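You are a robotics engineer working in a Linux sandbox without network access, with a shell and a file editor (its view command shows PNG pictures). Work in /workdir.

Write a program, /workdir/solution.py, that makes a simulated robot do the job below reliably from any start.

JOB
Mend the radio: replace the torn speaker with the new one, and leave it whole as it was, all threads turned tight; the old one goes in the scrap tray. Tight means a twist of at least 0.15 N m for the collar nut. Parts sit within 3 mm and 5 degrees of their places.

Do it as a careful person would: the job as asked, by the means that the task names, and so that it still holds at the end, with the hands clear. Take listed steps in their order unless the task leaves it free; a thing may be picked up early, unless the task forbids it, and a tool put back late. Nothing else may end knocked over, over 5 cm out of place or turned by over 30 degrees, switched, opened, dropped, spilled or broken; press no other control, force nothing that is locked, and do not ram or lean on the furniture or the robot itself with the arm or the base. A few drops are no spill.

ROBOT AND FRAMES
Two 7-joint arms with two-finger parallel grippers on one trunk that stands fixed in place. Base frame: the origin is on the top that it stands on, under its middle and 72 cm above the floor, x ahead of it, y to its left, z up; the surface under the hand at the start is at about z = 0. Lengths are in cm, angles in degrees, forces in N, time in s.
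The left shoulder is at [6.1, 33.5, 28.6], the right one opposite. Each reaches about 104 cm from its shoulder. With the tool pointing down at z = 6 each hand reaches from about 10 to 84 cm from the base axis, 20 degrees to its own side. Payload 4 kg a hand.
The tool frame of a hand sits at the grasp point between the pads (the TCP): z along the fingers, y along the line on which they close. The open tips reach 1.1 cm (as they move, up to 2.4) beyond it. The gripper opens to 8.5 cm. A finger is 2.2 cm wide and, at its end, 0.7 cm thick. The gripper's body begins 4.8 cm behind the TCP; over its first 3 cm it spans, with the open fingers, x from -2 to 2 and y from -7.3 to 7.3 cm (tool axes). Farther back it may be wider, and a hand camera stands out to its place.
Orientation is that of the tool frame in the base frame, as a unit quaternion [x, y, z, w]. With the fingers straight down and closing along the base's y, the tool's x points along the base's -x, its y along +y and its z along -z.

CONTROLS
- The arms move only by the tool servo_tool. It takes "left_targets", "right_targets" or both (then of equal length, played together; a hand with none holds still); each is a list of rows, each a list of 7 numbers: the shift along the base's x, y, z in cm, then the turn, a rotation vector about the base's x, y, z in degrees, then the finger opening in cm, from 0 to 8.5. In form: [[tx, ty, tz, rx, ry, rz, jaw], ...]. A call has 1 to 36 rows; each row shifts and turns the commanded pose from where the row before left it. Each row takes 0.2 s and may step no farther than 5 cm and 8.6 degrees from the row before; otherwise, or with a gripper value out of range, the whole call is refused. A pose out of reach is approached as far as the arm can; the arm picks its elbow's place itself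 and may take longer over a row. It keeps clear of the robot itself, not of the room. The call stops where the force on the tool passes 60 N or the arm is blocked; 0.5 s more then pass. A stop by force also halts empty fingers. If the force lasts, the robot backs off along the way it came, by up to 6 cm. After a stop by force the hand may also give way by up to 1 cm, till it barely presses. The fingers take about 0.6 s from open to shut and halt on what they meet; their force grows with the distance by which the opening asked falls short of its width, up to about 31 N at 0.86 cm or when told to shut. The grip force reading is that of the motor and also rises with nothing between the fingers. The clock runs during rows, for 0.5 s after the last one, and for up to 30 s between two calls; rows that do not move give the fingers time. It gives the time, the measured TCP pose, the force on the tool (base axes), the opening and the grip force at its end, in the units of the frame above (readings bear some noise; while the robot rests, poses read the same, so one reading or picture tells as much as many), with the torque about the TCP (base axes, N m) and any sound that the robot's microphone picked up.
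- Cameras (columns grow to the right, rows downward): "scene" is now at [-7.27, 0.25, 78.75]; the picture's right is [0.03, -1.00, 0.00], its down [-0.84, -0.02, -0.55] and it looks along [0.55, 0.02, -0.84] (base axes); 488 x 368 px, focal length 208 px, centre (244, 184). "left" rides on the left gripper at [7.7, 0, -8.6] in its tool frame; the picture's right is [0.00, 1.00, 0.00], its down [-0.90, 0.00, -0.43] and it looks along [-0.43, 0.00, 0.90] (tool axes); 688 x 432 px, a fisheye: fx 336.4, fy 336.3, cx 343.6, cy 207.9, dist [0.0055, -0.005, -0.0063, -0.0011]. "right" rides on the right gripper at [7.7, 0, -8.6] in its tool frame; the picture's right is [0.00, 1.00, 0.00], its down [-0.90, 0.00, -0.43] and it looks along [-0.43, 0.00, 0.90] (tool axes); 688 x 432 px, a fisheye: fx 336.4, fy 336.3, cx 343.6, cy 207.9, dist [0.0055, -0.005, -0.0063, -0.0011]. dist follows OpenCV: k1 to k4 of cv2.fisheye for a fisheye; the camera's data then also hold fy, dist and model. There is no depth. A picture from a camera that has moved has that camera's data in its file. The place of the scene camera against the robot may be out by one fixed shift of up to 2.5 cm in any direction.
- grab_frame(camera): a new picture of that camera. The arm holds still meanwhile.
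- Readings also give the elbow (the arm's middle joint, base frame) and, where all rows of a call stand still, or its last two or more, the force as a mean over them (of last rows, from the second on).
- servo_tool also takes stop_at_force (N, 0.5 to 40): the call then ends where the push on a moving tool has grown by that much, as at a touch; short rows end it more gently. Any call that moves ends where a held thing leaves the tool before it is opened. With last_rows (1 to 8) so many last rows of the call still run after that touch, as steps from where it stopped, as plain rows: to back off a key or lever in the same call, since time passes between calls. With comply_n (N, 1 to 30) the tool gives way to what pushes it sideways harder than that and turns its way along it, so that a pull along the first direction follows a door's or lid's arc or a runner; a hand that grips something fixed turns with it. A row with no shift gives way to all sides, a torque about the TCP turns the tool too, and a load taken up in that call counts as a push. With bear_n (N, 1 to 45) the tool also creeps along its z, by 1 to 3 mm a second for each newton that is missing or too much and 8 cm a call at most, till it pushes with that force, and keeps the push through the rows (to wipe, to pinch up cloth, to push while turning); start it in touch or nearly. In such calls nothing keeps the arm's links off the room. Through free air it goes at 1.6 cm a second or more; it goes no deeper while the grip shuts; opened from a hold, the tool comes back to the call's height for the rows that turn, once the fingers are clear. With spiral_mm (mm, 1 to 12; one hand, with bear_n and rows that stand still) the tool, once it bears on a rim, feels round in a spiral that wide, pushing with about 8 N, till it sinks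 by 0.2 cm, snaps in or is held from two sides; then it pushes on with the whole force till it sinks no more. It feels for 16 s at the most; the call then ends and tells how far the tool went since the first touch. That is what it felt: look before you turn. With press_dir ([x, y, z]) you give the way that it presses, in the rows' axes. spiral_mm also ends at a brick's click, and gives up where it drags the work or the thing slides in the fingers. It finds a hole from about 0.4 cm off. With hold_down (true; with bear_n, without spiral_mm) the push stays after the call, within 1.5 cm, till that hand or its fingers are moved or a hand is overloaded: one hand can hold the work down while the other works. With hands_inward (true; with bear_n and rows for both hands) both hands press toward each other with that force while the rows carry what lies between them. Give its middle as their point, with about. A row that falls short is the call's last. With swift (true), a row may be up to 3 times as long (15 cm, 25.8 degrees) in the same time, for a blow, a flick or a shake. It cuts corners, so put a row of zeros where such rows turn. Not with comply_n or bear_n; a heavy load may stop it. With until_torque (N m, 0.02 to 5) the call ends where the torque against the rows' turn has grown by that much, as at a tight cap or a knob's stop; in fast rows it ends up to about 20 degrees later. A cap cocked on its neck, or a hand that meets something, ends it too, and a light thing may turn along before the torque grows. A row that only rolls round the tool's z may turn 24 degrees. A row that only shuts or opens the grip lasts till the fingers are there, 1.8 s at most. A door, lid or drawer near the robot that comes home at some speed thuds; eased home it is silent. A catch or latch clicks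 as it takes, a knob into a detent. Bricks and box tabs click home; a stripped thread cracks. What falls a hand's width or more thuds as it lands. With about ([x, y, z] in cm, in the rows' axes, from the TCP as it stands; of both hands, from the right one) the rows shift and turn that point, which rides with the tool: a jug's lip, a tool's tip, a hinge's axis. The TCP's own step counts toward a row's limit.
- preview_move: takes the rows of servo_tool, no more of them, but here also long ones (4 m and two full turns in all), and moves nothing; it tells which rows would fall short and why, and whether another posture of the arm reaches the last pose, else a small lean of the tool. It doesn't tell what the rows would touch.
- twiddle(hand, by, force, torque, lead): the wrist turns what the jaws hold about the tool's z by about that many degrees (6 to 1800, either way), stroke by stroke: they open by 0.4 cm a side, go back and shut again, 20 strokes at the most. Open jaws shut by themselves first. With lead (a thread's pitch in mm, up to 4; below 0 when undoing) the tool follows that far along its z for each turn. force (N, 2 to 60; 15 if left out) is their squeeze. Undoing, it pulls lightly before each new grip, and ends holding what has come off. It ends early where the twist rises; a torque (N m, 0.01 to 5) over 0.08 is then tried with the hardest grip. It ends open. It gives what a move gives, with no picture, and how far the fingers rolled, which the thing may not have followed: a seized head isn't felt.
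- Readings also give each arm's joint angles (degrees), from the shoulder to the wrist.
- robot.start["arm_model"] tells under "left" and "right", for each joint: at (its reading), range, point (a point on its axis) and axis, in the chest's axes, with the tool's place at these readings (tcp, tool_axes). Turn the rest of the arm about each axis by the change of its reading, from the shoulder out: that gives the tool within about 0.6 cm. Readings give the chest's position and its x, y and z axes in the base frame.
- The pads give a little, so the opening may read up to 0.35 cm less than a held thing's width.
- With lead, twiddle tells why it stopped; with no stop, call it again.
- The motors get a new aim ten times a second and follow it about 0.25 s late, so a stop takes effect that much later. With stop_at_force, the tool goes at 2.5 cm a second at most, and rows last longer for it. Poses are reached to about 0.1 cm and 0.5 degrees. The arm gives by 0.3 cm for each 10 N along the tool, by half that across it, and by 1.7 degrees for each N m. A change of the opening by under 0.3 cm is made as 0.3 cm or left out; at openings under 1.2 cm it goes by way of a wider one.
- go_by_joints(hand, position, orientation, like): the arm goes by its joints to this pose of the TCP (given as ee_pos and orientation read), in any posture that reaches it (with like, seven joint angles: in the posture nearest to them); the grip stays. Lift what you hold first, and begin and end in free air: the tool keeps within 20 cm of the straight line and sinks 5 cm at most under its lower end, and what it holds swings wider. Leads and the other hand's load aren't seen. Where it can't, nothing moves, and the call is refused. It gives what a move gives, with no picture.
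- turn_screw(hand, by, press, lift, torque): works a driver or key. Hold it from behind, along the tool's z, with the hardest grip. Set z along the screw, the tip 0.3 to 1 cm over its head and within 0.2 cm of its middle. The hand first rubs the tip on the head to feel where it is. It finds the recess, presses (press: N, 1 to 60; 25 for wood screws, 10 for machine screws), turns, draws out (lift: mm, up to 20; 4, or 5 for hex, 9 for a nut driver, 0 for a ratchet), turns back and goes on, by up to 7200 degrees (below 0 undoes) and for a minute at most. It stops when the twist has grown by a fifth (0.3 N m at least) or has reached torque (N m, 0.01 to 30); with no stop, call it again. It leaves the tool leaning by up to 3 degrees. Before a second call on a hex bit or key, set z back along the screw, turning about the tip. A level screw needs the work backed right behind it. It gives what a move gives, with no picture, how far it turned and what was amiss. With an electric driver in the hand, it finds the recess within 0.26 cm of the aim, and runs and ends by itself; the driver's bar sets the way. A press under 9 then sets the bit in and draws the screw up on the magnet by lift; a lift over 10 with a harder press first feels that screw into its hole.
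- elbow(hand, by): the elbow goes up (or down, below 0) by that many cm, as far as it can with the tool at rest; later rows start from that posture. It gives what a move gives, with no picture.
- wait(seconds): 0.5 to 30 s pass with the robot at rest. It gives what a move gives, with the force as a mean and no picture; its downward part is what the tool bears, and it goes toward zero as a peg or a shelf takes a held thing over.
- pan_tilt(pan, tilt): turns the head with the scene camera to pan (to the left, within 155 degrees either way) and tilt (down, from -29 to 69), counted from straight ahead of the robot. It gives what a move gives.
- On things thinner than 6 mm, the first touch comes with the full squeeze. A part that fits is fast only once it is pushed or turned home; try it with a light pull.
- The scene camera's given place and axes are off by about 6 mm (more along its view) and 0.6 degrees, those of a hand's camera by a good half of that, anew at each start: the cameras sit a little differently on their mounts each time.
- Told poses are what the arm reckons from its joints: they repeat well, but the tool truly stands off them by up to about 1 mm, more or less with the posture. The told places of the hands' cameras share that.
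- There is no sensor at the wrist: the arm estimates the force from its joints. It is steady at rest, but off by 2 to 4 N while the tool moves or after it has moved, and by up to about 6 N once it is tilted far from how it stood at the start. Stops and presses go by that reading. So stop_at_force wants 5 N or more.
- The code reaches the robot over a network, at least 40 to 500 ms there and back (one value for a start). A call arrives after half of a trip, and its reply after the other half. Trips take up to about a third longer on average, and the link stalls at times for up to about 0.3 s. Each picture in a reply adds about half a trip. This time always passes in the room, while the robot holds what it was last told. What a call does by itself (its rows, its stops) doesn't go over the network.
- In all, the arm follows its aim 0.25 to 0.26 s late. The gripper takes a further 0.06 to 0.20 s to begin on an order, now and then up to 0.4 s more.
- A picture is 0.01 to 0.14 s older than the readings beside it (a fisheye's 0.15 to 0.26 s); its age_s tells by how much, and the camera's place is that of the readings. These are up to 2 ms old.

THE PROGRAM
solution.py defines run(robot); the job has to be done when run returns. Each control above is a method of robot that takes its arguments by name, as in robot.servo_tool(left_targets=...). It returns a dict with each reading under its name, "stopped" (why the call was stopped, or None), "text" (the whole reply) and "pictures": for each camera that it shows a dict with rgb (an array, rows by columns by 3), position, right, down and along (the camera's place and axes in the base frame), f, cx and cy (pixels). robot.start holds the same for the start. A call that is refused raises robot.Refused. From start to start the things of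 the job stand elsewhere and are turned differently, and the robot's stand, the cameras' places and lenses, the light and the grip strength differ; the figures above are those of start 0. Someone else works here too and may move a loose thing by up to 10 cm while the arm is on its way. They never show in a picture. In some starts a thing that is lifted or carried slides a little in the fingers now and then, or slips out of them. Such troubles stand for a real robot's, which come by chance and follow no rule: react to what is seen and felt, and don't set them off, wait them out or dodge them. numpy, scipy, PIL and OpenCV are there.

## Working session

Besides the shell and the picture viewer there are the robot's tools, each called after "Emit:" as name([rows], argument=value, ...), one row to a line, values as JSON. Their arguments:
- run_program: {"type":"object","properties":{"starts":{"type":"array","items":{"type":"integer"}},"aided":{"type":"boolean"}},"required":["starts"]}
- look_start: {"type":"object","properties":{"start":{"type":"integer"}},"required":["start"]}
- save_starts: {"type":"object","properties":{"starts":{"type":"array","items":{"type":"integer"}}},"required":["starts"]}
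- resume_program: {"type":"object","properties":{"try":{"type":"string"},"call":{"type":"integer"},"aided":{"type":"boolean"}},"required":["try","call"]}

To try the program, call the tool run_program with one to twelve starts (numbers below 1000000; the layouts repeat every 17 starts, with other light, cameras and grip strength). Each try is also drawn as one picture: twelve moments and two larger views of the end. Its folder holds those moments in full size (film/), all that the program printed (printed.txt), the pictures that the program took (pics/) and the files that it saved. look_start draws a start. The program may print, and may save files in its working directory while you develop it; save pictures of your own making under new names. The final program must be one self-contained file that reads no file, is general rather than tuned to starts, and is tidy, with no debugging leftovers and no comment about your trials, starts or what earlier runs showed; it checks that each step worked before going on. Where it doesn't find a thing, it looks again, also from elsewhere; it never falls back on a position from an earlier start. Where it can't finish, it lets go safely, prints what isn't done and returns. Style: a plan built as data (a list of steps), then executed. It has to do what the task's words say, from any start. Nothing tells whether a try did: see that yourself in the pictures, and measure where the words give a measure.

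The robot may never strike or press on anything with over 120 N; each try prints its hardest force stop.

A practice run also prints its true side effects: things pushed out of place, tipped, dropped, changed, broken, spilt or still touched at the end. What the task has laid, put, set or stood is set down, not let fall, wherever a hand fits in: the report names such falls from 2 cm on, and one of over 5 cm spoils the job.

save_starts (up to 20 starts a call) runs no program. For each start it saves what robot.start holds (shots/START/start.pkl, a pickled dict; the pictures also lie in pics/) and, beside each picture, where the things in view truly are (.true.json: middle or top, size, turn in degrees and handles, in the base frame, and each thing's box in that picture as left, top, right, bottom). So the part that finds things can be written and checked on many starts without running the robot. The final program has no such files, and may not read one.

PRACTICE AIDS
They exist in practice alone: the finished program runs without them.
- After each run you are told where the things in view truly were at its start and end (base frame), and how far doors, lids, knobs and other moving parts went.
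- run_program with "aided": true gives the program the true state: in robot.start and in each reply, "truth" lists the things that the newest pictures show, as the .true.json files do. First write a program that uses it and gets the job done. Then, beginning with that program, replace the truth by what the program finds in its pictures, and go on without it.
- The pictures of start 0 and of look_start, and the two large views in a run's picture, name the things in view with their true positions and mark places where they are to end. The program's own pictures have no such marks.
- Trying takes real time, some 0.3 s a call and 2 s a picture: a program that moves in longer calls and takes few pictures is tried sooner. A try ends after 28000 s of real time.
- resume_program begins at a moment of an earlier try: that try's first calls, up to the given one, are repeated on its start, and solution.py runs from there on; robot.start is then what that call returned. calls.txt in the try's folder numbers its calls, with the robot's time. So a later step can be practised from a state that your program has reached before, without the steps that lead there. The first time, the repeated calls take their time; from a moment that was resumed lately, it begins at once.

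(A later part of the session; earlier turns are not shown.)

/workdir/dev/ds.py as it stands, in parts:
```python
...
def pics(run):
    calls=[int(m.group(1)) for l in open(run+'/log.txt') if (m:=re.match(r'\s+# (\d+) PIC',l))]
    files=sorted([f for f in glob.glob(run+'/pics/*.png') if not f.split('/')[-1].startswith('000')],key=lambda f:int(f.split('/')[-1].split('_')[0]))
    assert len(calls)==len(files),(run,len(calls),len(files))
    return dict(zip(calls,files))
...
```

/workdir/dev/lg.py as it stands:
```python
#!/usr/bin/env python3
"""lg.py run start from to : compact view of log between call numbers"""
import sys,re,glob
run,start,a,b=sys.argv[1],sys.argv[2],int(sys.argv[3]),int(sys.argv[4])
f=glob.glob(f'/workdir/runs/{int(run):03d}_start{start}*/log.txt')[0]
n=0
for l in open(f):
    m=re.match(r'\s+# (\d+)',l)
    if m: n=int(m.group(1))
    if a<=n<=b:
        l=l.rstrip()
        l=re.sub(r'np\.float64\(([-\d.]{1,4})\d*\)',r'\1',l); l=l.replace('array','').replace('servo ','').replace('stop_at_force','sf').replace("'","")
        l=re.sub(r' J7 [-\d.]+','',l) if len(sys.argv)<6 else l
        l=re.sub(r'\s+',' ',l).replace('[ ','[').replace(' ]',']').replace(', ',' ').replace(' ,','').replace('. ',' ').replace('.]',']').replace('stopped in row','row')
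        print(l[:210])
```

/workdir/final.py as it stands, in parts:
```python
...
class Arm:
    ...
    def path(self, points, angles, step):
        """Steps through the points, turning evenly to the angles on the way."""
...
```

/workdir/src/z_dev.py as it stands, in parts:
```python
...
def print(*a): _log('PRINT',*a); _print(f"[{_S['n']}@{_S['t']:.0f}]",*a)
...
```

```bash
cd /workdir && sed -n 331,700p src/c_job.py
```

```text
        if part.seated:
            self.find_radio(arm)
        else:
            self.find(arm, part)
        pose = self.pose_of(part)
        if part.seated and part.fixing == "thread":
            self.unscrew(arm, part)
        else:
            self.grasp(arm, part, point_of(pose, part.grip), [self.hand_yaw(part, pose)], part.width)
        from_seat = part.seated
        arm.hold(part, part.height + part.grip[Z])
        if from_seat:
            arm.go(arm.position + 1.2 * UP, step=0.3)

    # ------------------------------------------------------------ taking the radio apart

    def take_off(self, part):
        if part.seated:
            self.steady_radio(part.fixing is not None)
        arm = self.use(part.side)
        self.take(arm, part)
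        self.park(arm)
        self.find(arm, part)

    def scrap(self, part):
        self.steady_radio(False)
        arm = self.use(part.side)
        if self.tray_is_filled(arm) and not part.seated:
            return
        self.take(arm, part)
        self.set_down(arm, self.tray, self.mat + TRAY_FLOOR, self.hand_yaw(part, self.tray))
        if not self.tray_is_filled(arm):
            raise Mishap(f"the {part.name} isn't in the tray")

    def is_fast(self, arm):
        """Whether what the fingers hold stays down under a light pull."""
        start = arm.position
        arm.play([[0, 0, 0.2, 0, 0, 0]] * 2)
        fast = arm.position[Z] - start[Z] < 0.24
        arm.play([[0, 0, -0.4, 0, 0, 0]])
        return fast

    def regrip(self, arm, part, point, yaw):
        """Let go of a nut that is on its shaft, turn the hand to a new yaw and grip again."""
        arm.set_jaw(part.width + 1.0)
        part.seated = True
        count = int(np.ceil(abs(yaw - arm.angles[0]) / 24)) or 1
        arm.play([np.zeros(6), *[[0, 0, 0, 0, 0, (yaw - arm.angles[0]) / count]] * count])
        arm.go(point, angles=[yaw])
        arm.grip(SHUT)
        if abs(arm.gap - part.width) > 0.3:
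            raise Mishap(f"the fingers missed the {part.name}")

    def unscrew(self, arm, part):
        point, yaw = point_of(self.seat_of(part), part.grip), self.radio[YAW] - 165
        self.grasp(arm, part, point, [yaw], part.width)
        for turned in range(STROKE, THREAD_TURN + 5 * STROKE, STROKE):
            arm.roll(STROKE, rise=THREAD_PITCH * STROKE / 360)
            if turned > THREAD_TURN and not self.is_fast(arm):
                return
            self.regrip(arm, part, point + UP * THREAD_PITCH * min(turned, THREAD_TURN) / 360, yaw)
        raise Mishap(f"the {part.name} doesn't come off")

    # ------------------------------------------------------------ putting it together

    def put_on(self, part):
        self.steady_radio(part.fixing is not None)
        arm = self.use(part.side)
        self.find_radio(arm)
        self.take(arm, part)
        seat = self.seat_of(part)
        point, yaw = point_of(seat, part.grip), self.hand_yaw(part, seat)
        self.carry(arm, point, yaw)
        if part.fixing == "thread":
            self.screw_on(arm, part, point, yaw)
        else:
            shift, twist = self.offset_in_hand(arm, part)
            (self.push_on if part.fixing else self.lower_in)(arm, part, point - shift, yaw - twist)
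        part.seated = True
        arm.grip(max(arm.gap, part.width + 1.2))
        self.check_seated(arm, part)

    def offset_in_hand(self, arm, part):
        """How far the part is shifted and turned from where the fingers should hold it."""
        look = part.looks[0]
        expected = np.r_[arm.position - turn(*arm.angles).apply(part.grip), arm.angles]
        pose, share = fit(arm.look(), look, expected, [X, Y] + [YAW] * look.angular)
        if share < 0.1 or apart(pose, expected) > 0.3:
            raise Mishap(f"the {part.name} has slid in the fingers")
        return point_of(pose, part.grip) - arm.position, (pose - expected)[YAW]

    def lower_in(self, arm, part, point, yaw):
        """Lower a part that lies loose in its seat."""
        arm.align(point + UP * (1.4 if part.body else 3.6), [yaw])
        arm.feel(point - 0.7 * UP, step=0.25)
        if arm.position[Z] > point[Z] + 0.22:
            arm.play(np.zeros((2, 6)), bear_n=8, spiral_mm=3)
        if not -0.4 < arm.position[Z] - point[Z] < 0.22:
            raise Mishap(f"the {part.name} doesn't come to rest in its seat")

    def push_on(self, arm, part, point, yaw):
        """Push a knob on its shaft until it snaps home."""
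        arm.align(point + 1.8 * UP, [yaw])
        arm.feel(point - 0.3 * UP, force=10)
        for _ in range(3):
            on_rim = {"spiral_mm": 2} if arm.position[Z] > point[Z] + 0.7 else {}
            if "snap" not in str(arm.readings.get("heard")):
                arm.play(np.zeros((6, 6)), bear_n=20, **on_rim)
        if "snap" not in str(arm.readings.get("heard")):
            raise Mishap(f"the {part.name} doesn't go home")

    def screw_on(self, arm, part, point, yaw):
        """Set a nut on its thread, run it down and tighten it."""
        start = point + UP * THREAD_PITCH * THREAD_TURN / 360
        arm.align(start + 2.6 * UP, [yaw])
        arm.feel(start - 0.3 * UP)
        if arm.position[Z] > start[Z] + 1.2:
            arm.play(np.zeros((2, 6)), bear_n=8, spiral_mm=4)
            arm.feel(start - 0.3 * UP)
        if arm.position[Z] > start[Z] + 1.2:
            raise Mishap(f"the {part.name} doesn't go over its shaft")
        yaw = self.radio[YAW] + 75
        for _ in range(4):
            self.regrip(arm, part, start, yaw)
            arm.roll(-STROKE, bear_n=6)
            if self.is_fast(arm):
                break
        else:
            arm.hold(part, part.height + part.grip[Z])
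            raise Mishap(f"the {part.name} doesn't catch its thread")
        for turned in range(STROKE, THREAD_TURN, STROKE):
            self.regrip(arm, part, start - UP * THREAD_PITCH * turned / 360, yaw)
            stroke = min(STROKE, THREAD_TURN - 60 - turned)
            arm.roll(-stroke, rise=-THREAD_PITCH * stroke / 360)
        self.regrip(arm, part, point, yaw)
        self.tighten(arm, part)

    def tighten(self, arm, part):
        """Turn a nut until its twist has twice risen to a torque well above the 0.15 N m that count as tight."""
        stops = 0
        for torque in (0.27, 0.27, 0.24, 0.2, 0.2):
            stopped = arm.call("twiddle", hand=arm.side, by=240, force=20, torque=torque, lead=10 * THREAD_PITCH)
            stops += "rose to the torque" in str(stopped)
            if stops == 2:
                return
        if not stops:
            raise Mishap(f"the {part.name} doesn't get tight")

    def check_seated(self, arm, part):
        view, seat = self.find_radio(arm), self.seat_of(part)
        pose = best([fit(view, look, seat, [X, Y]) for look in part.looks], 0.0)

    def clear_hands(self):
        self.steady_radio(False)
        for arm in (self.left, self.right):
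            self.retire(arm)

    # ------------------------------------------------------------ after a mishap

    def free_hands(self):
        """Put down what a hand still holds, and open a hand that is shut for nothing."""
        for arm in (self.right, self.left):
            if arm.load:
                self.park(arm)
            elif arm.jaw == SHUT and not (arm is self.left and self.holding):
                arm.grip(arm.ajar)

    def recover(self, part):
        """Find a fallen part, however it lies, and stand it upright on the mat."""
        self.steady_radio(False)
        arm = self.use(part.side)
        if part is self.front:
            self.fetch_front(arm)
        elif part is self.parts["torn speaker"] and self.tray_is_filled(arm):
            part.pose = self.tray
        else:
            self.stand_up(arm, part)
        part.fallen, self.tried_yaws = False, []

    def fetch_front(self, arm):
        """Take the front by its dial, with the hand tilted as the front lies, and park it."""
        front, plate = self.front, self.radio[Z]
        rests = [(self.mat + front.height, 0, 0), (plate, 0, 0)]
        rests += [(z, side * pitch, side * roll) for side in (-1, 1) for z, pitch, roll in (
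            (plate + 1.2, 0, 13), (plate + 1.2, 22, 0), (plate - 1.8, 0, 18), (plate - 1.8, 30, 0), (plate - 1, 55, 0))]

        def sighting(view, spot):
            return best([found for z, pitch, roll in rests for found in detect(
                view, FRONT, np.r_[spot, z, self.radio[YAW], pitch, roll], 14, range(-60, 61, 10), range(6), 2)], 0.45)

        pose = self.search(arm, front.name, sighting, [front.pose])
        front.pose = best([fit(self.look_at(arm, pose, plate + 13, pose[YAW]), FRONT, pose, range(6), rough=True)], 0.4)
        if front.pose is None:
            front.pose = pose
        yaw, pitch, roll = front.pose[3:]
        self.grasp(arm, front, point_of(front.pose, front.grip), [yaw, np.clip(pitch, -32, 62), roll], front.width)
        level = front.height + front.grip[Z]
        arm.hold(front, level)
        arm.go([*arm.position[:2], plate + SHAFT_TOP + 2 + level], step=0.5)
        arm.go(arm.position + UP, angles=[yaw])
        self.park(arm)

    def stand_up(self, arm, part):
        """Move a round part to the arm's bench and tip it there until it is upright."""
        for _ in range(7):
            part.pose = self.search(arm, part.name, lambda view, spot: self.locate(arm, part, view, spot), [part.pose])
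            lean, toward = lean_of(part.pose)
            askew = abs(wrap(toward - arm.bench[2], 180)) if 5 < lean < 175 else 0
            if apart(part.pose, arm.bench) > 6 or askew > 14:
                self.fetch(arm, part)
            elif lean > 5:
                self.tip(arm, part)
            else:
                return
        raise Mishap(f"the {part.name} doesn't stand up")

    def locate(self, arm, part, view, spot):
        """The pose of a fallen part that the view shows, after a closer look from four sides."""
        things = self.things(without=part)
        places = grid([*spot, 0], 22, 0.4)
        places[:, Z] = relief(places, things, self.mat) + part.height / 2
        others = [(other.pose, other.blocks) for other in self.parts.values() if other is not part and not other.seated]
        places = places[relief(places, [*others, (self.tray, TRAY_BLOCKS)], 0) == 0]
        for place in patches(view, part.body, places):
            views = [self.look_at(arm, place[:2] + offset, self.travel, ahead=0) for offset in STANDPOINTS]
            pose = fit_body(views, part.body, place, self.mat if apart(place, arm.bench) < 8 else None)
            if pose is not None and not self.is_other_part(part, pose):
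                return pose
        return None

    def fetch(self, arm, part):
        """Move a fallen part as it lies to the bench, turned so that the hand can tip it there."""
        points, (_, toward), bench_yaw = point_of(part.pose, part.body.points), lean_of(part.pose), arm.bench[2]
        yaws = bench_yaw + wrap(toward - bench_yaw + np.arange(0, 180, 15), 180)
        grips = grips_from_above(points, yaws, self.things(without=part), min(self.mat, points[:, Z].min()))
        grip = max(grips, default=None, key=lambda grip: grip[0] - 0.3 * sum(
            abs(wrap(grip[2] - tried, 180)) < 20 for tried in self.tried_yaws))
        if grip is None:
            raise GiveUp(f"the {part.name} lies where the fingers don't fit")
        _, point, yaw, width, opening = grip
        self.tried_yaws.append(yaw)
        self.grasp(arm, part, point, [yaw], width, opening, tolerance=2.0)
        arm.hold(part, point[Z] - points[:, Z].min())
        arm.go(arm.position + 1.2 * UP, step=0.3)
        self.set_down(arm, self.free_spot(part, arm.bench), self.mat, bench_yaw + wrap(yaw - toward, 180))

    def tip(self, arm, part):
        """Turn a part on the bench toward upright, by a good quarter turn at most, about the line of the grip."""
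        lean, toward = lean_of(part.pose)
        yaw = arm.bench[2] + (wrap(toward - arm.bench[2], 180) if lean < 175 else 0)
        by = -lean if lean < 175 and abs(wrap(toward - yaw)) < 90 else min(lean, 94)
        first = abs(by) / 6 - by / 2
        start, end = turn(yaw, first), turn(yaw, first + by)
        points, new_up = point_of(part.pose, part.body.points), (start * end.inv()).apply(UP)
        tip = point_of(part.pose, part.body.waist) - 0.8 * start.apply(UP)
        for up, pitch, gap in ((UP, first, 0.12), (new_up, first + by, 0.05)):
            tip += up * max(0, (points @ up).min() + HALF_FINGER * abs(np.sin(np.radians(pitch))) + gap - tip @ up)
        point = tip + fingertip(part.width) * start.apply(UP)
        self.grasp(arm, part, point, [yaw, first], part.width, tolerance=0.4)
        arm.hold(part, point @ new_up - (points @ new_up).min())
        place = np.r_[point[:2] + (end.apply(UP) - start.apply(UP))[:2] * np.linalg.norm(point - tip), self.mat + arm.hang]
        arm.rise(point[Z] + 3, step=1.0)
        arm.go(place + 3 * UP, angles=[yaw, first + by])
        arm.go(place + UP, angles=[yaw, first + by], step=1.0)
        arm.feel(place - 0.6 * UP, step=0.2)
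        arm.grip(arm.ajar)

    # ------------------------------------------------------------ working through the plan

    def perform(self, action, *names):
        """Do one step of the plan; after a mishap, put things right and try again."""
        for _ in range(ATTEMPTS):
            try:
                self.free_hands()
                for part in self.parts.values():
                    if part.fallen:
                        self.recover(part)
                return getattr(self, action)(*(self.parts[name] for name in names))
            except Mishap as mishap:
                print(f"{describe(action, *names)}: {mishap}")
        raise GiveUp("too many mishaps in one step")

    def let_go(self):
        """Leave things as safe as can be, whatever goes wrong on the way."""
        for action in (self.free_hands, self.free_hands, self.clear_hands):
            try:
                action()
            except Mishap as mishap:
                print(f"letting go: {mishap}")


ATTEMPTS = 8
PLAN = [
    ("get_ready",),
    ("measure_radio",),
    ("look_for", "new speaker"),
    ("look_for_tray",),
    ("take_off", "near knob"),
    ("take_off", "far knob"),
    ("take_off", "near nut"),
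    ("take_off", "far nut"),
    ("take_off", "front"),
    ("take_off", "ring"),
    ("scrap", "torn speaker"),
    ("put_on", "new speaker"),
    ("put_on", "ring"),
    ("put_on", "front"),
    ("put_on", "near nut"),
    ("put_on", "far nut"),
    ("put_on", "near knob"),
    ("put_on", "far knob"),
    ("clear_hands",),
]


def describe(action, *names):
    return " ".join([action.replace("_", " "), *names])


def run(robot):
    job = Job(robot)
    for number, step in enumerate(PLAN):
        try:
            job.perform(*step)
        except GiveUp as reason:
            job.let_go()
            print(f"Stopped: {reason}. Not done: {'; '.join(describe(*step) for step in PLAN[number:])}.")
            return
    print("The radio is mended.")
```

```bash
cd /workdir && ls runs | tail -5; ls runs/023_start20; python3 dev/lg.py 23 20 30 110
```

```text
021_start0
022_start0
023_start20
023_start21
023_start22
calls.txt
film
film.png
log.txt
pics
printed.txt
solution.py
states.txt
 # 30 PIC right
> take_off near knob
> steady_radio
 # 31 69 r 4 [-12.01 -0.9 5.09 0.23] -> [37.99 -13.99 25.07] [-0.2 -0.5 0.1] F [1.1 -0.6 -0.4] Tz 0.01 gap 8.52 0.1
> find_radio
 # 32 73 l 10 [7.33 -33.44 -9.83 19.8] -> [45.37 16.51 16.2] [-10.4 -0.1 0] F [-1.3 -0.1 0.1] Tz 0.02 gap 8.52 0.1
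 # 33 PIC left
 = fit FRONT (([42.04 17.03 6.2  -0.39 0  0]) 0.94)
 # 34 77 l 16 [-3.29 6.08 -6.75 -79.94] -> [42.03 22.61 9.45] [-90.1 -39.8 -0.2] F [-1.5 -0.3 1.4] Tz 0.23 gap 0.0 30.8
 # 35 78 l 3 [0 0 0 0] {bear_n: 28 press_dir: [0 0 -1] hold_down: True} -> [41.91 22.62 8.69] [-90.2 -40 -0.1] F [-1.2 1.3 18.9] Tz 0.31 gap 0.0 27.9
> find_radio
 # 36 81 r 9 [7.51 28.01 -8.88 -0.16] -> [45.45 14.06 16.13] [-0.2 -0 -0.2] F [1.3 -2.2 0.0] Tz -0.1 gap 8.52 0.1
 # 37 PIC right
 TRUE new speaker (43.8 33.5 2.6) 16.0 0
 TRUE radio knob (39.4 11.4 8.5) -90.0 0
 TRUE radio knob (44.6 11.4 8.5) -90.0 0
 = fit FRONT (([42.01 16.94 6.2  0.03 0  0]) 0.82)
> grasp near knob
 # 38 83 r 2 [-6.04 -2.72 -2.38 -14.75] -> [39.49 11.24 13.79] [-14.9 0.1 0.2] F [1.4 0.1 -0.8] Tz -0.04 gap 3.48 0.1
 # 39 84 r 2 [-0.08 0.1 -0.54 0] {sf: 12} -> [39.38 11.47 13.29] [-14.9 0.1 0.2] F [1.4 -1.0 0.2] Tz -0.02 gap 3.48 0.1
 # 40 85 r 2 [0.03 -0.13 -0.54 -0.04] -> [39.44 11.26 12.74] [-14.9 -0 -0.3] F [1.4 -1.4 -0.4] Tz 0.13 gap 3.48 0.1
 # 41 86 r 2 [-0.03 0.08 0.01 -0.04] -> [39.44 11.39 12.76] [-14.9 -0 -0.3] F [1.3 -1.1 -0.7] Tz 0.11 gap 3.48 0.1
 # 42 88 r 2 [-0.03 -0.05 -0.01 -0.04] -> [39.42 11.28 12.76] [-14.9 0.1 0.2] F [0.7 -0.7 -0.9] Tz 0.08 gap 3.48 0.0
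 # 43 89 r 5 [-0.01 0.06 -2.41 0] {sf: 9} -> [39.32 11.36 10.27] [-14.9 0.1 0.2] F [0.5 -1.3 0.6] Tz 0.17 gap 3.48 0.0
 # 44 90 r 1 [0.09 -0.02 0.08 -0.04] -> [39.47 11.37 10.42] [-14.9 -0.3 0.5] F [-0.5 -0.9 -0.4] Tz 0.08 gap 3.48 0.1
 # 45 92 r 1 [0 0 0 0] -> [39.48 11.36 10.39] [-14.9 -0.3 0.4] F [-0.2 -0.5 -0.5] Tz 0.06 gap 2.25 38.0
 # 46 93 r 5 [0 0 1.2 0] -> [39.46 11.34 11.62] [-14.9 -0.3 0.5] F [0.6 -1.3 -0.5] Tz -0.01 gap 2.25 37.3 HEARD pop
> park
> set_down
 # 47 94 r 2 [0 0 1.03 0] -> [39.43 11.33 12.63] [-14.9 -0.3 0.5] F [0.8 -2.6 -0.6] Tz 0.01 gap 2.25 37.5
 # 48 96 r 2 [-0.12 -0.01 0.02 -0] -> [39.33 11.31 12.69] [-14.9 -0.1 -0.2] F [1.1 -2.2 -0.3] Tz 0.03 gap 2.25 37.5
 # 49 97 r 1 [0 0 0 0] -> [39.33 11.3 12.71] [-14.9 -0.1 -0.2] F [1.1 -2.3 -0.2] Tz 0.03 gap 4.23 0.1
DROP near knob take_off 0.02 0 [39.33 11.3 12.71]
 # 50 98 r 1 [0 0 1.5 0] -> [39.33 11.34 14.13] [-14.9 -0.1 -0.2] F [1.3 -0.8 -0.2] Tz 0.01 gap 4.23 0.0
PRINT take off near knob: dropped
> recover near knob
> steady_radio
 # 51 100 l 4 [0 0 7.02 0] -> [42.0 22.68 14.62] [-90.3 -39.7 -0.1] F [-1.6 0.1 -2.4] Tz 0.15 gap 0.0 30.6
 # 52 101 l 1 [-0.06 -0.08 1.08 0] -> [41.93 22.57 15.69] [-90.6 -39.7 0.2] F [-0.9 -2.0 -3.0] Tz 0.18 gap 0.0 30.3
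 # 53 104 l 13 [-3.93 27.43 10.31 60.51] -> [37.99 50.03 26.06] [-29.8 -0.1 0] F [-1.3 -2.1 -0.6] Tz -0.2 gap 8.52 0.1
> search near knob
 # 54 106 r 4 [0.01 0 11.84 14.93] -> [39.37 11.31 26.03] [-0.3 0 0.1] F [0.8 -1.2 -0.3] Tz 0.01 gap 8.49 0.1
 # 55 PIC right
 TRUE radio knob (39.4 11.3 8.7) -95.0 0
 TRUE collar nut (44.6 11.3 6.8) -90.0 0
 TRUE radio knob (44.6 11.3 8.6) -90.0 0
> locate near knob
 = patches [([47.33 16.54 2.15]) ([41.33 12.54 7.15]) ([52.13 -9.06 2.15])]
 # 56 108 r 7 [13.96 -10.77 -12.33 0.34] -> [53.33 0.51 13.63] [0.2 0.3 -0.2] F [2.3 -2.4 -0.4] Tz -0.01 gap 8.49 0.2
 # 57 PIC right
 # 58 110 r 6 [-8 16.03 0.07 -0.23] -> [45.29 16.58 13.7] [0.1 -0.1 0.2] F [1.9 -1.1 -1.0] Tz -0.05 gap 8.49 0.2
 # 59 PIC right
 # 60 112 r 3 [5.17 -1.21 0 -0.11] -> [50.5 15.35 13.64] [-0.3 -0.1 -0.3] F [0.7 -0.8 -0.4] Tz 0.05 gap 8.49 0.0
 # 61 PIC right
 # 62 114 r 3 [-6.01 4.83 0.06 0.34] -> [44.43 20.2 13.76] [-0.1 -0.1 0.2] F [0.7 -0.7 0.9] Tz 0.1 gap 8.49 0.1
 # 63 PIC right
 = fit_body None
 # 64 118 r 7 [2.9 -23.66 -0.06 0.11] -> [47.31 -3.43 13.68] [0.2 0.3 0.2] F [2.3 -0.5 -1.5] Tz 0.06 gap 8.49 0.0
 # 65 PIC right
 # 66 121 r 6 [-7.98 15.97 0.02 -0.23] -> [39.34 12.59 13.69] [0.1 0.2 -0.5] F [3.5 -1.6 -0.1] Tz 0.03 gap 8.49 0.1
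 # 67 PIC right
 # 68 123 r 4 [7.99 1.95 0.01 -0.11] -> [47.3 14.45 13.69] [0.1 -0.1 0.2] F [1.9 -0.9 -0.6] Tz -0.04 gap 8.49 0.0
 # 69 PIC right
 # 70 125 r 4 [-4.67 7.02 0.01 -0.11] -> [42.65 21.5 13.73] [-0.2 -0.2 0] F [1.5 -1.2 -0.6] Tz 0.1 gap 8.49 0.2
 # 71 PIC right
 = fit_body None
 # 72 130 r 14 [15.48 -46.56 -0.03 0.23] -> [58.09 -25.12 13.69] [0.2 -0 0.1] F [2.0 -1.3 -0.3] Tz 0.15 gap 8.49 0.1
 # 73 PIC right
 # 74 132 r 6 [-7.96 16.06 0.01 -0.23] -> [50.15 -8.97 13.68] [-0.5 -0.1 -0.1] F [0.8 -2.7 0.0] Tz -0.06 gap 8.49 0.0
 # 75 PIC right
 # 76 134 r 4 [7.98 1.91 0.02 0.46] -> [58.16 -7.09 13.77] [0.2 0.3 0] F [0.1 -0.6 0.1] Tz 0.03 gap 8.49 0.0
 # 77 PIC right
 # 78 137 r 5 [-0.03 14.03 -0.07 -0.23] -> [58.1 6.97 13.65] [0.2 -0.2 0.1] F [3.2 0.3 -0.5] Tz -0.01 gap 8.49 0.0
 # 79 PIC right
 = fit_body None
 # 80 140 r 7 [-15.1 7.03 12.35 -0.23] -> [42.93 13.98 26.02] [0 -0.1 0] F [1.7 -0.3 -0.4] Tz -0.1 gap 8.49 0.0
 # 81 PIC right
> locate near knob
 = patches [([55.4  -1.6  2.15]) ([44.2  15.6  8.55]) ([55.4  20.8  2.15])]
 # 82 144 r 11 [18.47 -31.58 -12.32 0] -> [61.47 -17.64 13.72] [-0.2 0.3 -0.2] F [1.0 -1.1 -0.5] Tz 0.02 gap 8.49 0.0
 # 83 PIC right
 # 84 146 r 6 [-8.07 16.04 -0.02 0.23] -> [53.41 -1.5 13.69] [0.2 -0.3 -0.1] F [1.6 -1.8 -0.3] Tz 0.04 gap 8.49 0.1
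 # 85 PIC right
 # 86 148 r 4 [7.99 1.9 0.01 -0.23] -> [61.46 0.26 13.72] [-0.3 0.3 0.2] F [0.0 -0.9 -1.1] Tz 0.08 gap 8.49 0.0
 # 87 PIC right
 # 88 150 r 4 [-5.47 9.45 -0.02 0.34] -> [55.89 9.83 13.64] [0.1 -0.3 0.1] F [1.6 -1.4 -0.5] Tz 0.01 gap 8.49 0.1
 # 89 PIC right
 = fit_body [56.09 -2.12 1.45 270 88.87 1.2]
> fetch near knob
> grasp near knob
 # 90 156 r 12 [0.22 -11.17 0.06 -91.31] -> [56.19 -1.38 13.7] [-91 0.3 -0.2] F [1.0 0.0 -1.1] Tz 0.01 gap 3.72 0.1
 # 91 160 r 16 [-0.08 0.04 -7.91 0] {sf: 12} -> [56.02 -1.42 5.82] [-91 0.3 -0.2] F [1.8 -0.7 0.2] Tz 0.03 gap 3.72 0.1
 # 92 161 r 2 [0.09 0.08 -0.53 -0.23] -> [56.13 -1.29 5.3] [-91.5 -0.2 -0.2] F [2.3 -1.0 -0.1] Tz 0.07 gap 3.72 0.2
 # 93 162 r 2 [-0.02 -0.05 -0.01 0.26] -> [56.12 -1.38 5.31] [-91 -0.1 0.4] F [1.2 -1.3 -0.5] Tz 0.03 gap 3.72 0.0
 # 94 164 r 5 [-0.01 0.04 -2.42 0] {sf: 9} -> [56.05 -1.27 3.52] [-91 -0.1 0.2] F [1.4 -0.9 1.2] Tz 0.05 gap 3.72 0.1 STOP row 5 (right hand): the force on the tool changed by as much as was asked; the commande
PRINT take off near knob: the fingers ran into something at the near knob
> recover near knob
> steady_radio
> search near knob
 # 95 166 r 6 [0 0 10.18 0] -> [56.09 -1.34 13.72] [-91 -0.1 0.4] F [0.7 -0.8 -1.1] Tz -0.1 gap 3.72 0.0
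 # 96 170 r 13 [0 -0.78 12.28 90.97] -> [56.13 -2.07 25.9] [0 -0.1 -0.1] F [0.9 -1.7 -0.9] Tz 0.11 gap 8.49 0.0
 # 97 PIC right
> locate near knob
 = patches [([51.29 -18.92 2.15]) ([58.89 -4.92 2.15]) ([48.49 -18.92 2.15])]
 # 98 173 r 10 [1.16 -32.85 -12.2 -0] -> [57.24 -34.89 13.7] [-0.1 0.1 -0.1] F [2.0 -1.5 -1.7] Tz 0.03 gap 8.49 0.2
 # 99 PIC right
 # 100 175 r 6 [-7.95 15.97 0 0.11] -> [49.26 -18.93 13.7] [-0.1 0.1 -0.2] F [2.1 -1.2 -0.5] Tz 0.03 gap 8.49 0.1
 # 101 PIC right
 # 102 177 r 4 [8.03 2.01 0 0.11] -> [57.38 -16.93 13.71] [-0.1 -0.2 0.1] F [1.1 -1.3 -0.2] Tz -0.04 gap 8.52 0.2
 # 103 PIC right
 # 104 179 r 5 [-0.09 14.01 -0.01 0.11] -> [57.28 -2.89 13.73] [0.5 0.3 -0.1] F [1.4 -0.4 -1.1] Tz 0.08 gap 8.52 0.2
 # 105 PIC right
 = fit_body None
 # 106 184 r 6 [7.61 -18.03 -0.03 -0.46] -> [64.9 -21.02 13.62] [-0.1 -0.3 0.1] F [-0.3 -1.1 -1.0] Tz 0.08 gap 8.49 0.1
 # 107 PIC right
 # 108 186 r 6 [-8.01 16.1 0.08 0.11] -> [56.91 -4.84 13.73] [-0.1 0.2 -0.1] F [1.4 -1.3 -2.0] Tz -0.01 gap 8.49 0.0
 # 109 PIC right
 # 110 188 r 3 [7.74 1.8 -0.03 0.11] -> [64.58 -3.09 13.8] [-0.1 0 0.1] F [-0.8 -2.6 -0.1] Tz 0.18 gap 8.52 0.4
```

```bash
cd /workdir && python3 dev/lg.py 23 21 44 130 | grep -v '^ # [0-9]* [0-9]* r [0-9]* .*gap 8.[45]' | grep -v 'PIC right' | cut -c1-170
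```

```text
 # 44 77 r 1 [-0.04 0.02 0.04 -0.08] -> [39.39 11.37 10.34] [-15.5 0.1 -0.4] F [1.4 -1.3 1.0] Tz 0.01 gap 3.44 0.0
 # 45 79 r 1 [0 0 0 0] -> [39.39 11.39 10.4] [-15.5 -0 -0.3] F [1.4 -2.0 1.2] Tz 0.04 gap 2.24 26.3
 # 46 80 r 5 [0 0 1.2 0] -> [39.36 11.39 11.6] [-15.5 -0 -0.3] F [0.4 -2.1 -0.5] Tz -0.02 gap 2.24 26.3 HEARD pop
> park
> set_down
 # 47 81 r 2 [0 0 1.03 0] -> [39.41 11.38 12.62] [-15.5 -0 -0.3] F [1.0 -1.0 -0.6] Tz -0.1 gap 2.24 27.3
 # 48 82 r 2 [-0.06 0.01 0.01 0] -> [39.3 11.38 12.61] [-15.5 0.1 0.2] F [1.3 -0.7 -0.3] Tz -0.04 gap 2.24 26.2
 # 49 84 r 1 [0 0 0 0] -> [39.3 11.39 12.63] [-15.5 0.1 0.2] F [1.4 -0.9 -0.2] Tz -0.04 gap 4.29 0.0
DROP near knob take_off 0.0 0 [39.3 11.39 12.63]
 # 50 85 r 1 [0 0 1.5 0] -> [39.37 11.39 14.12] [-15.5 0.1 0.2] F [1.9 -2.0 0.1] Tz -0.02 gap 4.29 0.0
PRINT take off near knob: dropped
> recover near knob
> steady_radio
 # 51 86 l 4 [0 0 6.98 0] -> [41.88 22.61 14.66] [-89.8 -39.5 -0.1] F [0.4 -1.5 0.5] Tz -0.11 gap 0.0 21.8
 # 52 87 l 1 [0.05 -0.02 1.02 0] -> [41.99 22.6 15.72] [-89.8 -39.6 0] F [0.7 -0.7 0.3] Tz -0.2 gap 0.0 21.7
 # 53 90 l 13 [-3.99 27.4 10.28 59.81] -> [37.94 50.06 25.99] [-29.7 -0.1 -0.3] F [1.4 0.0 -2.1] Tz 0.05 gap 8.51 0.1
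> search near knob
 TRUE radio front (42.0 16.9 6.5) -90.0 0
 TRUE radio knob (39.5 11.3 8.7) -93.0 0
 TRUE collar nut (44.6 11.3 6.8) -90.0 0
 TRUE radio knob (44.6 11.3 8.6) -90.0 0
 TRUE radio case (42.4 16.9 5.1) -90.0 0
> locate near knob
 = patches [([41.77 11.79 7.13]) ([38.97 10.99 8.33]) ([47.37 16.59 2.13])]
 = fit_body None
 = fit_body [39.45 11.32 7.59 0 179.55 0.77]
> fetch near knob
> grasp near knob
 # 72 114 r 8 [-2.26 -10.72 0.07 -59.46] -> [39.52 11.24 13.85] [-59.7 0.1 0.1] F [0.3 -0.9 0.7] Tz -0.05 gap 3.71 0.0
 # 73 115 r 2 [-0.07 0.09 -0.5 0] {sf: 12} -> [39.38 11.41 13.34] [-59.5 -0.1 0.1] F [1.1 -1.2 1.1] Tz 0.01 gap 3.71 0.0
 # 74 116 r 2 [0.07 -0.08 -0.49 -0.08] -> [39.42 11.25 12.84] [-59.5 -0.1 0.1] F [0.9 -0.9 2.5] Tz 0.03 gap 3.71 0.0
 # 75 117 r 2 [0.03 0.08 0.01 -0.08] -> [39.53 11.38 12.8] [-59.9 0.1 -0.3] F [0.3 -1.2 0.9] Tz 0.0 gap 3.71 0.0
 # 76 118 r 2 [-0.08 -0.05 0.05 0.33] -> [39.42 11.27 12.87] [-59.3 -0.1 0.2] F [0.7 -1.8 -0.1] Tz 0.04 gap 3.71 0.1
 # 77 120 r 5 [0.03 0.06 -2.42 0] {sf: 9} -> [39.42 11.36 10.47] [-59.3 -0.1 0.2] F [2.1 -1.7 0.0] Tz 0.07 gap 3.71 0.1
 # 78 121 r 1 [0.03 -0.03 -0.02 -0.24] -> [39.54 11.39 10.47] [-59.8 0.1 -0.3] F [1.4 -0.3 1.0] Tz -0.04 gap 3.71 0.0
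 # 79 122 r 1 [0 0 0 0] -> [39.44 11.36 10.49] [-59.8 0 -0.4] F [0.0 -1.8 2.0] Tz -0.05 gap 2.27 26.5
 # 80 124 r 5 [0 0 1.2 0] -> [39.53 11.29 11.64] [-59.8 0.1 -0.2] F [0.0 -0.5 1.6] Tz -0.09 gap 2.27 26.8
> set_down
 # 81 125 r 2 [0 0 1.11 0] -> [39.49 11.33 12.78] [-59.8 0.1 -0.2] F [0.6 -1.8 1.0] Tz -0.05 gap 2.27 26.7
 # 82 129 r 17 [-8.49 -20.33 -6.33 -10.16] -> [31.0 -8.97 6.45] [-69.6 0.1 0.1] F [1.2 -0.8 0.4] Tz 0.03 gap 2.27 27.1
 # 83 132 r 14 [0 -0.03 -4 0] {sf: 7} -> [31.02 -8.98 3.97] [-69.6 0.1 0.1] F [0.4 -0.5 2.2] Tz -0.02 gap 2.27 26.7 STOP row 10 (right hand): the force on the tool change
 # 84 133 r 1 [0 0 0 0] -> [31.02 -8.98 3.96] [-69.6 0.2 0] F [0.2 -0.3 1.4] Tz -0.03 gap 3.68 0.1
 # 85 135 r 5 [0 0 9.72 0] -> [31.03 -8.99 13.66] [-69.6 0.1 0.2] F [0.7 -0.7 1.1] Tz 0.02 gap 3.71 0.1
> search near knob
 TRUE radio front (42.1 17.0 6.5) -90.0 0
 TRUE collar nut (39.5 11.4 6.8) -90.0 0
 TRUE radio knob (31.1 -8.9 2.2) -102.0 0
 TRUE collar nut (44.7 11.4 6.8) -90.0 0
 TRUE radio knob (44.7 11.4 8.6) -90.0 0
 TRUE radio case (42.5 17.0 5.1) -90.0 0
> locate near knob
 = patches [([44.6  -19  2.13]) ([42.6  -19  2.13]) ([20.6  -20.2  2.13])]
 = fit_body None
 = fit_body None
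 = fit_body None
> locate near knob
 = patches [([55.4  -1.6  2.13]) ([55.4  29.6  2.13]) ([55.4  7.6  2.13])]
 = fit_body [56.16 -3.02 1.14 270 85.92 3.2]
> fetch near knob
> grasp near knob
 # 122 188 r 12 [0.17 -11.95 0.1 -92.97] -> [56.11 -2.25 13.77] [-93.4 0 0] F [0.7 -0.2 0.4] Tz -0.02 gap 3.71 0.1
 # 123 192 r 17 [0.09 0.01 -8.39 0] {sf: 12} -> [56.3 -2.27 5.43] [-93.2 -0.2 0] F [0.0 -1.9 0.9] Tz -0.01 gap 3.71 0.0
 # 124 193 r 2 [-0.1 0.03 -0.55 0.04] -> [56.21 -2.29 4.88] [-93.2 -0.2 0] F [1.0 -1.4 0.3] Tz -0.13 gap 3.71 0.1
 # 125 194 r 5 [-0.01 0.05 -2.4 0] {sf: 9} -> [56.23 -2.19 4.62] [-93.2 0.1 0.2] F [0.9 -1.3 0.9] Tz -0.1 gap 3.71 0.0 STOP row 3 (right hand): the force on the tool chan
PRINT take off near knob: the fingers ran into something at the near knob
> recover near knob
> steady_radio
> search near knob
 # 126 196 r 5 [0 0 9.06 0] -> [56.16 -2.28 13.69] [-93.2 0.1 0.2] F [0.7 -1.4 1.0] Tz -0.01 gap 3.71 0.1
> locate near knob
 = patches [([50.96 -19.02 2.13]) ([48.96 -19.02 2.13]) ([55.36 -5.82 2.13])]
```

```bash
cd /workdir && grep -n -E 'DROP|PRINT' runs/023_start22/log.txt | head -30; cat runs/023_start22/printed.txt | head -30
```

```text
113:DROP far knob take_off 0.19 1 [44.11  9.34 13.78]
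115:PRINT take off far knob: dropped
222:PRINT take off far knob: the right arm didn't get there (out of reach)
233:PRINT take off far knob: the right arm didn't get there (out of reach)
245:PRINT take off far knob: the right arm didn't get there (out of reach)
257:PRINT take off far knob: the right arm didn't get there (out of reach)
269:PRINT take off far knob: the right arm didn't get there (out of reach)
281:PRINT take off far knob: the right arm didn't get there (out of reach)
293:PRINT take off far knob: the right arm didn't get there (out of reach)
298:PRINT Stopped: too many mishaps in one step. Not done: take off far knob; take off near nut; take off far nut; take off front; take off ring; scrap torn speaker; put on new speaker; put on ring; put on front; put on near nut; put on far nut; put on near knob; put on far knob; clear hands.
[146@212] take off far knob: the right arm didn't get there (out of reach)
[151@221] take off far knob: the right arm didn't get there (out of reach)
[157@228] take off far knob: the right arm didn't get there (out of reach)
[163@234] take off far knob: the right arm didn't get there (out of reach)
[169@240] take off far knob: the right arm didn't get there (out of reach)
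[175@246] take off far knob: the right arm didn't get there (out of reach)
[181@252] take off far knob: the right arm didn't get there (out of reach)
[184@256] Stopped: too many mishaps in one step. Not done: take off far knob; take off near nut; take off far nut; take off front; take off ring; scrap torn speaker; put on new speaker; put on ring; put on front; put on near nut; put on far nut; put on near knob; put on far knob; clear hands.
```

```bash
cd /workdir && python3 dev/lg.py 23 22 100 152 j | cut -c1-175; python3 - <<'E'
import sys; sys.path.insert(0,'dev')
import ds
p=ds.pics('runs/023_start21') if True else None
print([ (k,v) for k,v in p.items() if 84<k<125])
E
```

```text
 # 100 PIC right
 # 101 148 r 5 [-0.05 14.03 -0.04 0.23] -> [37.02 6.67 13.65] [0.3 0 0] F [-0.6 -1.1 -1.3] Tz 0.03 gap 8.48 0.1 J7 122.9
 # 102 PIC right
 = fit_body [30.69 -8.36 2.31 109.72 90 0]
> tip far knob
> grasp far knob
 # 103 152 r 13 [-6.84 -13.61 0.02 -70.62] -> [30.1 -6.99 13.69] [-70.2 -30 0.4] F [-0.7 -0.4 -0.8] Tz 0.01 gap 3.44 0.1 J7 43.0
 # 104 156 r 15 [0.08 0.05 -7.18 0] {sf: 12} -> [30.25 -6.93 6.43] [-70.2 -30.2 0.2] F [-1.7 1.8 -0.5] Tz 0.03 gap 3.44 0.0 J7 41.2
 # 105 157 r 2 [-0.07 -0.01 -0.42 -0.16] -> [30.22 -6.99 6.01] [-69.9 -29.9 -0.3] F [-2.0 0.4 -0.1] Tz -0.01 gap 3.44 0.0 J7 41.5
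 # 106 158 r 2 [-0.04 0.05 0 -0.2] -> [30.19 -6.99 6.03] [-70.7 -30.1 0.2] F [-1.6 0.0 -0.2] Tz -0.04 gap 3.44 0.0 J7 40.8
 # 107 159 r 2 [-0.01 0.05 -0.02 0.28] -> [30.11 -6.86 6.0] [-69.9 -29.9 -0.3] F [-1.3 -1.4 0.1] Tz 0.07 gap 3.44 0.0 J7 41.4
 # 108 160 r 5 [0.47 -1.21 -2.06 0] {sf: 9} -> [30.63 -8.09 3.92] [-70 -30.1 -0.3] F [-1.5 -1.3 -0.4] Tz 0.08 gap 3.44 0.0 J7 41.2
 # 109 161 r 1 [-0.05 0.02 0.02 -0.1] -> [30.58 -8.05 3.98] [-70.6 -29.7 0.3] F [-0.9 -1.2 -1.4] Tz 0.02 gap 3.44 0.0 J7 40.6
 # 110 162 r 1 [0 0 0 0] -> [30.58 -8.06 3.96] [-70.6 -29.8 0.2] F [-1.7 -1.3 -1.5] Tz 0.08 gap 2.28 31.6 J7 40.7
 # 111 163 r 3 [0 0 2.98 0] -> [30.57 -8.07 6.99] [-70.6 -29.8 0.2] F [-2.1 -1.3 -1.7] Tz -0.07 gap 2.28 31.8 J7 41.3
 # 112 166 r 12 [1.13 -3.11 -0.61 0.37] -> [31.69 -11.26 6.37] [-69.8 60 0.7] F [0.1 -0.8 1.2] Tz 0.14 gap 2.28 31.6 J7 135.3
 # 113 167 r 2 [0.01 0.08 -1.99 0.08] -> [31.63 -11.12 4.33] [-70.5 60 -0.2] F [1.8 -0.2 1.5] Tz 0.43 gap 2.28 31.7 J7 136.1
 # 114 169 r 8 [0.07 -0.06 -1.55 0] {sf: 7} -> [31.65 -11.13 3.48] [-70.4 60 -0] F [1.2 -0.3 2.1] Tz 0.41 gap 2.28 31.7 J7 136.5 STOP row 7 (right hand): the force on the tool
 # 115 170 r 1 [0 0 0 0] -> [31.65 -11.13 3.47] [-70.4 60 -0] F [1.1 0.0 1.6] Tz 0.43 gap 3.48 0.0 J7 136.5
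> search far knob
 # 116 172 r 6 [0 0 10.2 0] -> [31.67 -11.22 13.67] [-70.4 59.9 -0.1] F [1.2 2.9 1.1] Tz 0.34 gap 3.48 0.0 J7 129.6
 # 117 176 r 18 [-0.98 2.86 12.33 70.34] -> [30.64 -8.3 26.02] [-0.2 0.2 -0.1] F [-0.3 -0.7 -0.3] Tz -0.03 gap 8.52 0.1 J7 119.0
 # 118 PIC right
 TRUE radio knob (31.1 -9.6 2.2) 159.0 0
> locate far knob
 = patches [([20.29 -14.76 2.12]) ([43.49 -19.16 2.12]) ([20.29 -19.16 2.12])]
 # 119 179 r 8 [-4.35 -22.46 -12.35 0.23] -> [26.33 -30.76 13.75] [-0.2 -0.2 -0.1] F [0.7 1.2 -0.4] Tz -0.02 gap 8.52 0.1 J7 163.5
 # 120 PIC right
 # 121 181 r 6 [-8.04 16 -0.08 0.23] -> [18.25 -14.77 13.65] [0.3 0.1 0] F [0.7 -0.1 -0.4] Tz 0.06 gap 8.52 0.0 J7 111.3
 # 122 PIC right
 # 123 182 r 4 [8.04 2.01 0.02 -0.34] -> [26.33 -12.81 13.64] [0.3 0.1 0.1] F [-1.1 0.8 -0.4] Tz -0.08 gap 8.52 0.0 J7 116.0
 # 124 PIC right
 # 125 184 r 5 [-0.04 14.05 0.03 -0.34] -> [26.21 1.29 13.71] [-0.2 0.1 -0] F [-0.4 0.6 -0.2] Tz 0.0 gap 8.52 0.0 J7 97.7
 # 126 PIC right
 = fit_body None
 # 127 188 r 12 [23.28 -36.45 -0.04 0.23] -> [49.61 -35.09 13.65] [-0.1 -0.1 -0.1] F [0.4 1.1 -0.6] Tz 0.12 gap 8.52 0.0 J7 159.9
 # 128 PIC right
 # 129 190 r 6 [-8.12 15.93 0.02 0.11] -> [41.43 -19.12 13.73] [-0.1 -0.2 -0.3] F [0.7 0.4 -1.5] Tz 0.07 gap 8.52 0.1 J7 135.8
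 # 130 PIC right
 # 131 192 r 4 [8.06 1.96 -0.06 0.11] -> [49.6 -17.18 13.59] [-0.1 0.2 0.3] F [-1.2 0.4 0.5] Tz -0.02 gap 8.52 0.0 J7 138.7
 # 132 PIC right
 # 133 194 r 5 [-0.11 14.02 0.08 0.11] -> [49.41 -3.14 13.73] [0.3 -0.2 -0.2] F [0.6 -0.4 -0.7] Tz 0.07 gap 8.52 0.0 J7 125.7
 # 134 PIC right
 = fit_body None
 # 135 198 r 11 [-23.12 -32.02 -0.06 -0.34] -> [26.3 -35.21 13.66] [0 0 0.2] F [-0.1 0.5 -0.2] Tz 0.03 gap 8.52 0.1 J7 176.6
 # 136 PIC right
 # 137 201 r 6 [-8.01 16.05 0.01 0] -> [18.28 -19.21 13.63] [0 0 0] F [0.0 -0.4 -0.9] Tz -0.02 gap 8.52 0.1 J7 122.0
 # 138 PIC right
 # 139 202 r 4 [8.01 2.05 0.04 0] -> [26.36 -17.14 13.61] [0 0.1 0] F [-2.2 0.8 -1.2] Tz -0.08 gap 8.52 0.1 J7 117.0
 # 140 PIC right
 # 141 204 r 5 [-0.07 13.98 0.06 0] -> [26.23 -3.17 13.7] [-0 0.1 -0.1] F [-0.6 -0.4 0.4] Tz -0.01 gap 8.52 0.1 J7 95.4
 # 142 PIC right
 = fit_body [21.22 -19.93 0.48 0 76.15 1.57]
> fetch far knob
> grasp far knob
 # 143 208 r 5 [-5.76 -16.74 -0.03 -1.62] -> [20.44 -19.9 13.66] [-1.3 -0.2 0] F [-0.9 -0.4 0.4] Tz -0.04 gap 3.72 0.1 J7 122.6
 # 144 210 r 18 [0.03 -0.01 -8.98 0] {sf: 12} -> [20.58 -19.8 10.25] [-1.7 0.1 -0.1] F [-2.6 -1.0 0.0] Tz 0.0 gap 3.72 0.1 J7 63.6
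 # 145 211 r 5 [-0.11 -0.11 -6.07 0.1] -> [20.78 -19.69 9.6] [-1.7 0.2 -0.2] F [-1.8 -0.3 0.7] Tz 0.01 gap 3.72 0.1 J7 59.7
 # 146 212 r 4 [-0.31 -0.22 -5.42 0.1] -> [20.82 -19.59 9.29] [-1.8 0.8 -0.6] F [-1.7 0.0 0.8] Tz 0.07 gap 3.72 0.1 J7 58.9
PRINT take off far knob: the right arm didnt get there (out of reach)
> recover far knob
> steady_radio
> search far knob
 # 147 213 r 3 [0 0 4.38 0] -> [20.86 -19.59 13.64] [-1.7 0.6 -0.6] F [-0.8 -0.3 -1.4] Tz 0.08 gap 3.72 0.2 J7 67.9
 # 148 215 r 5 [0.36 -0.34 12.36 1.72] -> [21.22 -20.0 26.01] [0.2 0.2 -0.1] F [-0.9 -0.3 0.2] Tz -0.02 gap 8.52 0.0 J7 80.5
 # 149 PIC right
> locate far knob
 = patches [([10.82 -38.33 2.12]) ([20.02 -21.53 2.12]) ([8.02 -27.53 2.12])]
 # 150 220 r 11 [-4.4 -34.33 -12.34 -0.23] -> [19.86 -30.26 22.32] [0.2 0.1 -0.1] F [-1.0 0.5 -0.7] Tz 0.0 gap 8.52 0.1 J7 162.9
 # 151 221 r 8 [-3.04 -24.07 -8.65 -0.23] -> [19.87 -30.24 22.33] [0.2 0.1 -0.2] F [-1.0 0.5 -0.7] Tz -0.01 gap 8.52 0.0 J7 162.8
PRINT take off far knob: the right arm didnt get there (out of reach)
> recover far knob
> steady_radio
> search far knob
 # 152 222 r 4 [1.35 10.31 3.67 -0.23] -> [21.22 -19.92 25.99] [-0.3 -0.1 0.3] F [-1.0 -0.5 -1.0] Tz -0.18 gap 8.52 0.1 J7 138.8
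[(87, 'runs/023_start21/pics/106_right.png'), (89, 'runs/023_start21/pics/109_right.png'), (91, 'runs/023_start21/pics/111_right.png'), (93, 'runs/023_start21/pics/113_right.png'), (95, 'runs/023_start21/pics/115_right.png'), (97, 'runs/023_start21/pics/118_right.png'), (99, 'runs/023_start21/pics/120_right.png'), (101, 'runs/023_start21/pics/122_right.png'), (103, 'runs/023_start21/pics/124_right.png'), (105, 'runs/023_start21/pics/127_right.png'), (107, 'runs/023_start21/pics/129_right.png'), (109, 'runs/023_start21/pics/131_right.png'), (111, 'runs/023_start21/pics/133_right.png'), (113, 'runs/023_start21/pics/136_right.png'), (115, 'runs/023_start21/pics/138_right.png'), (117, 'runs/023_start21/pics/140_right.png'), (119, 'runs/023_start21/pics/142_right.png'), (121, 'runs/023_start21/pics/144_right.png')]
```

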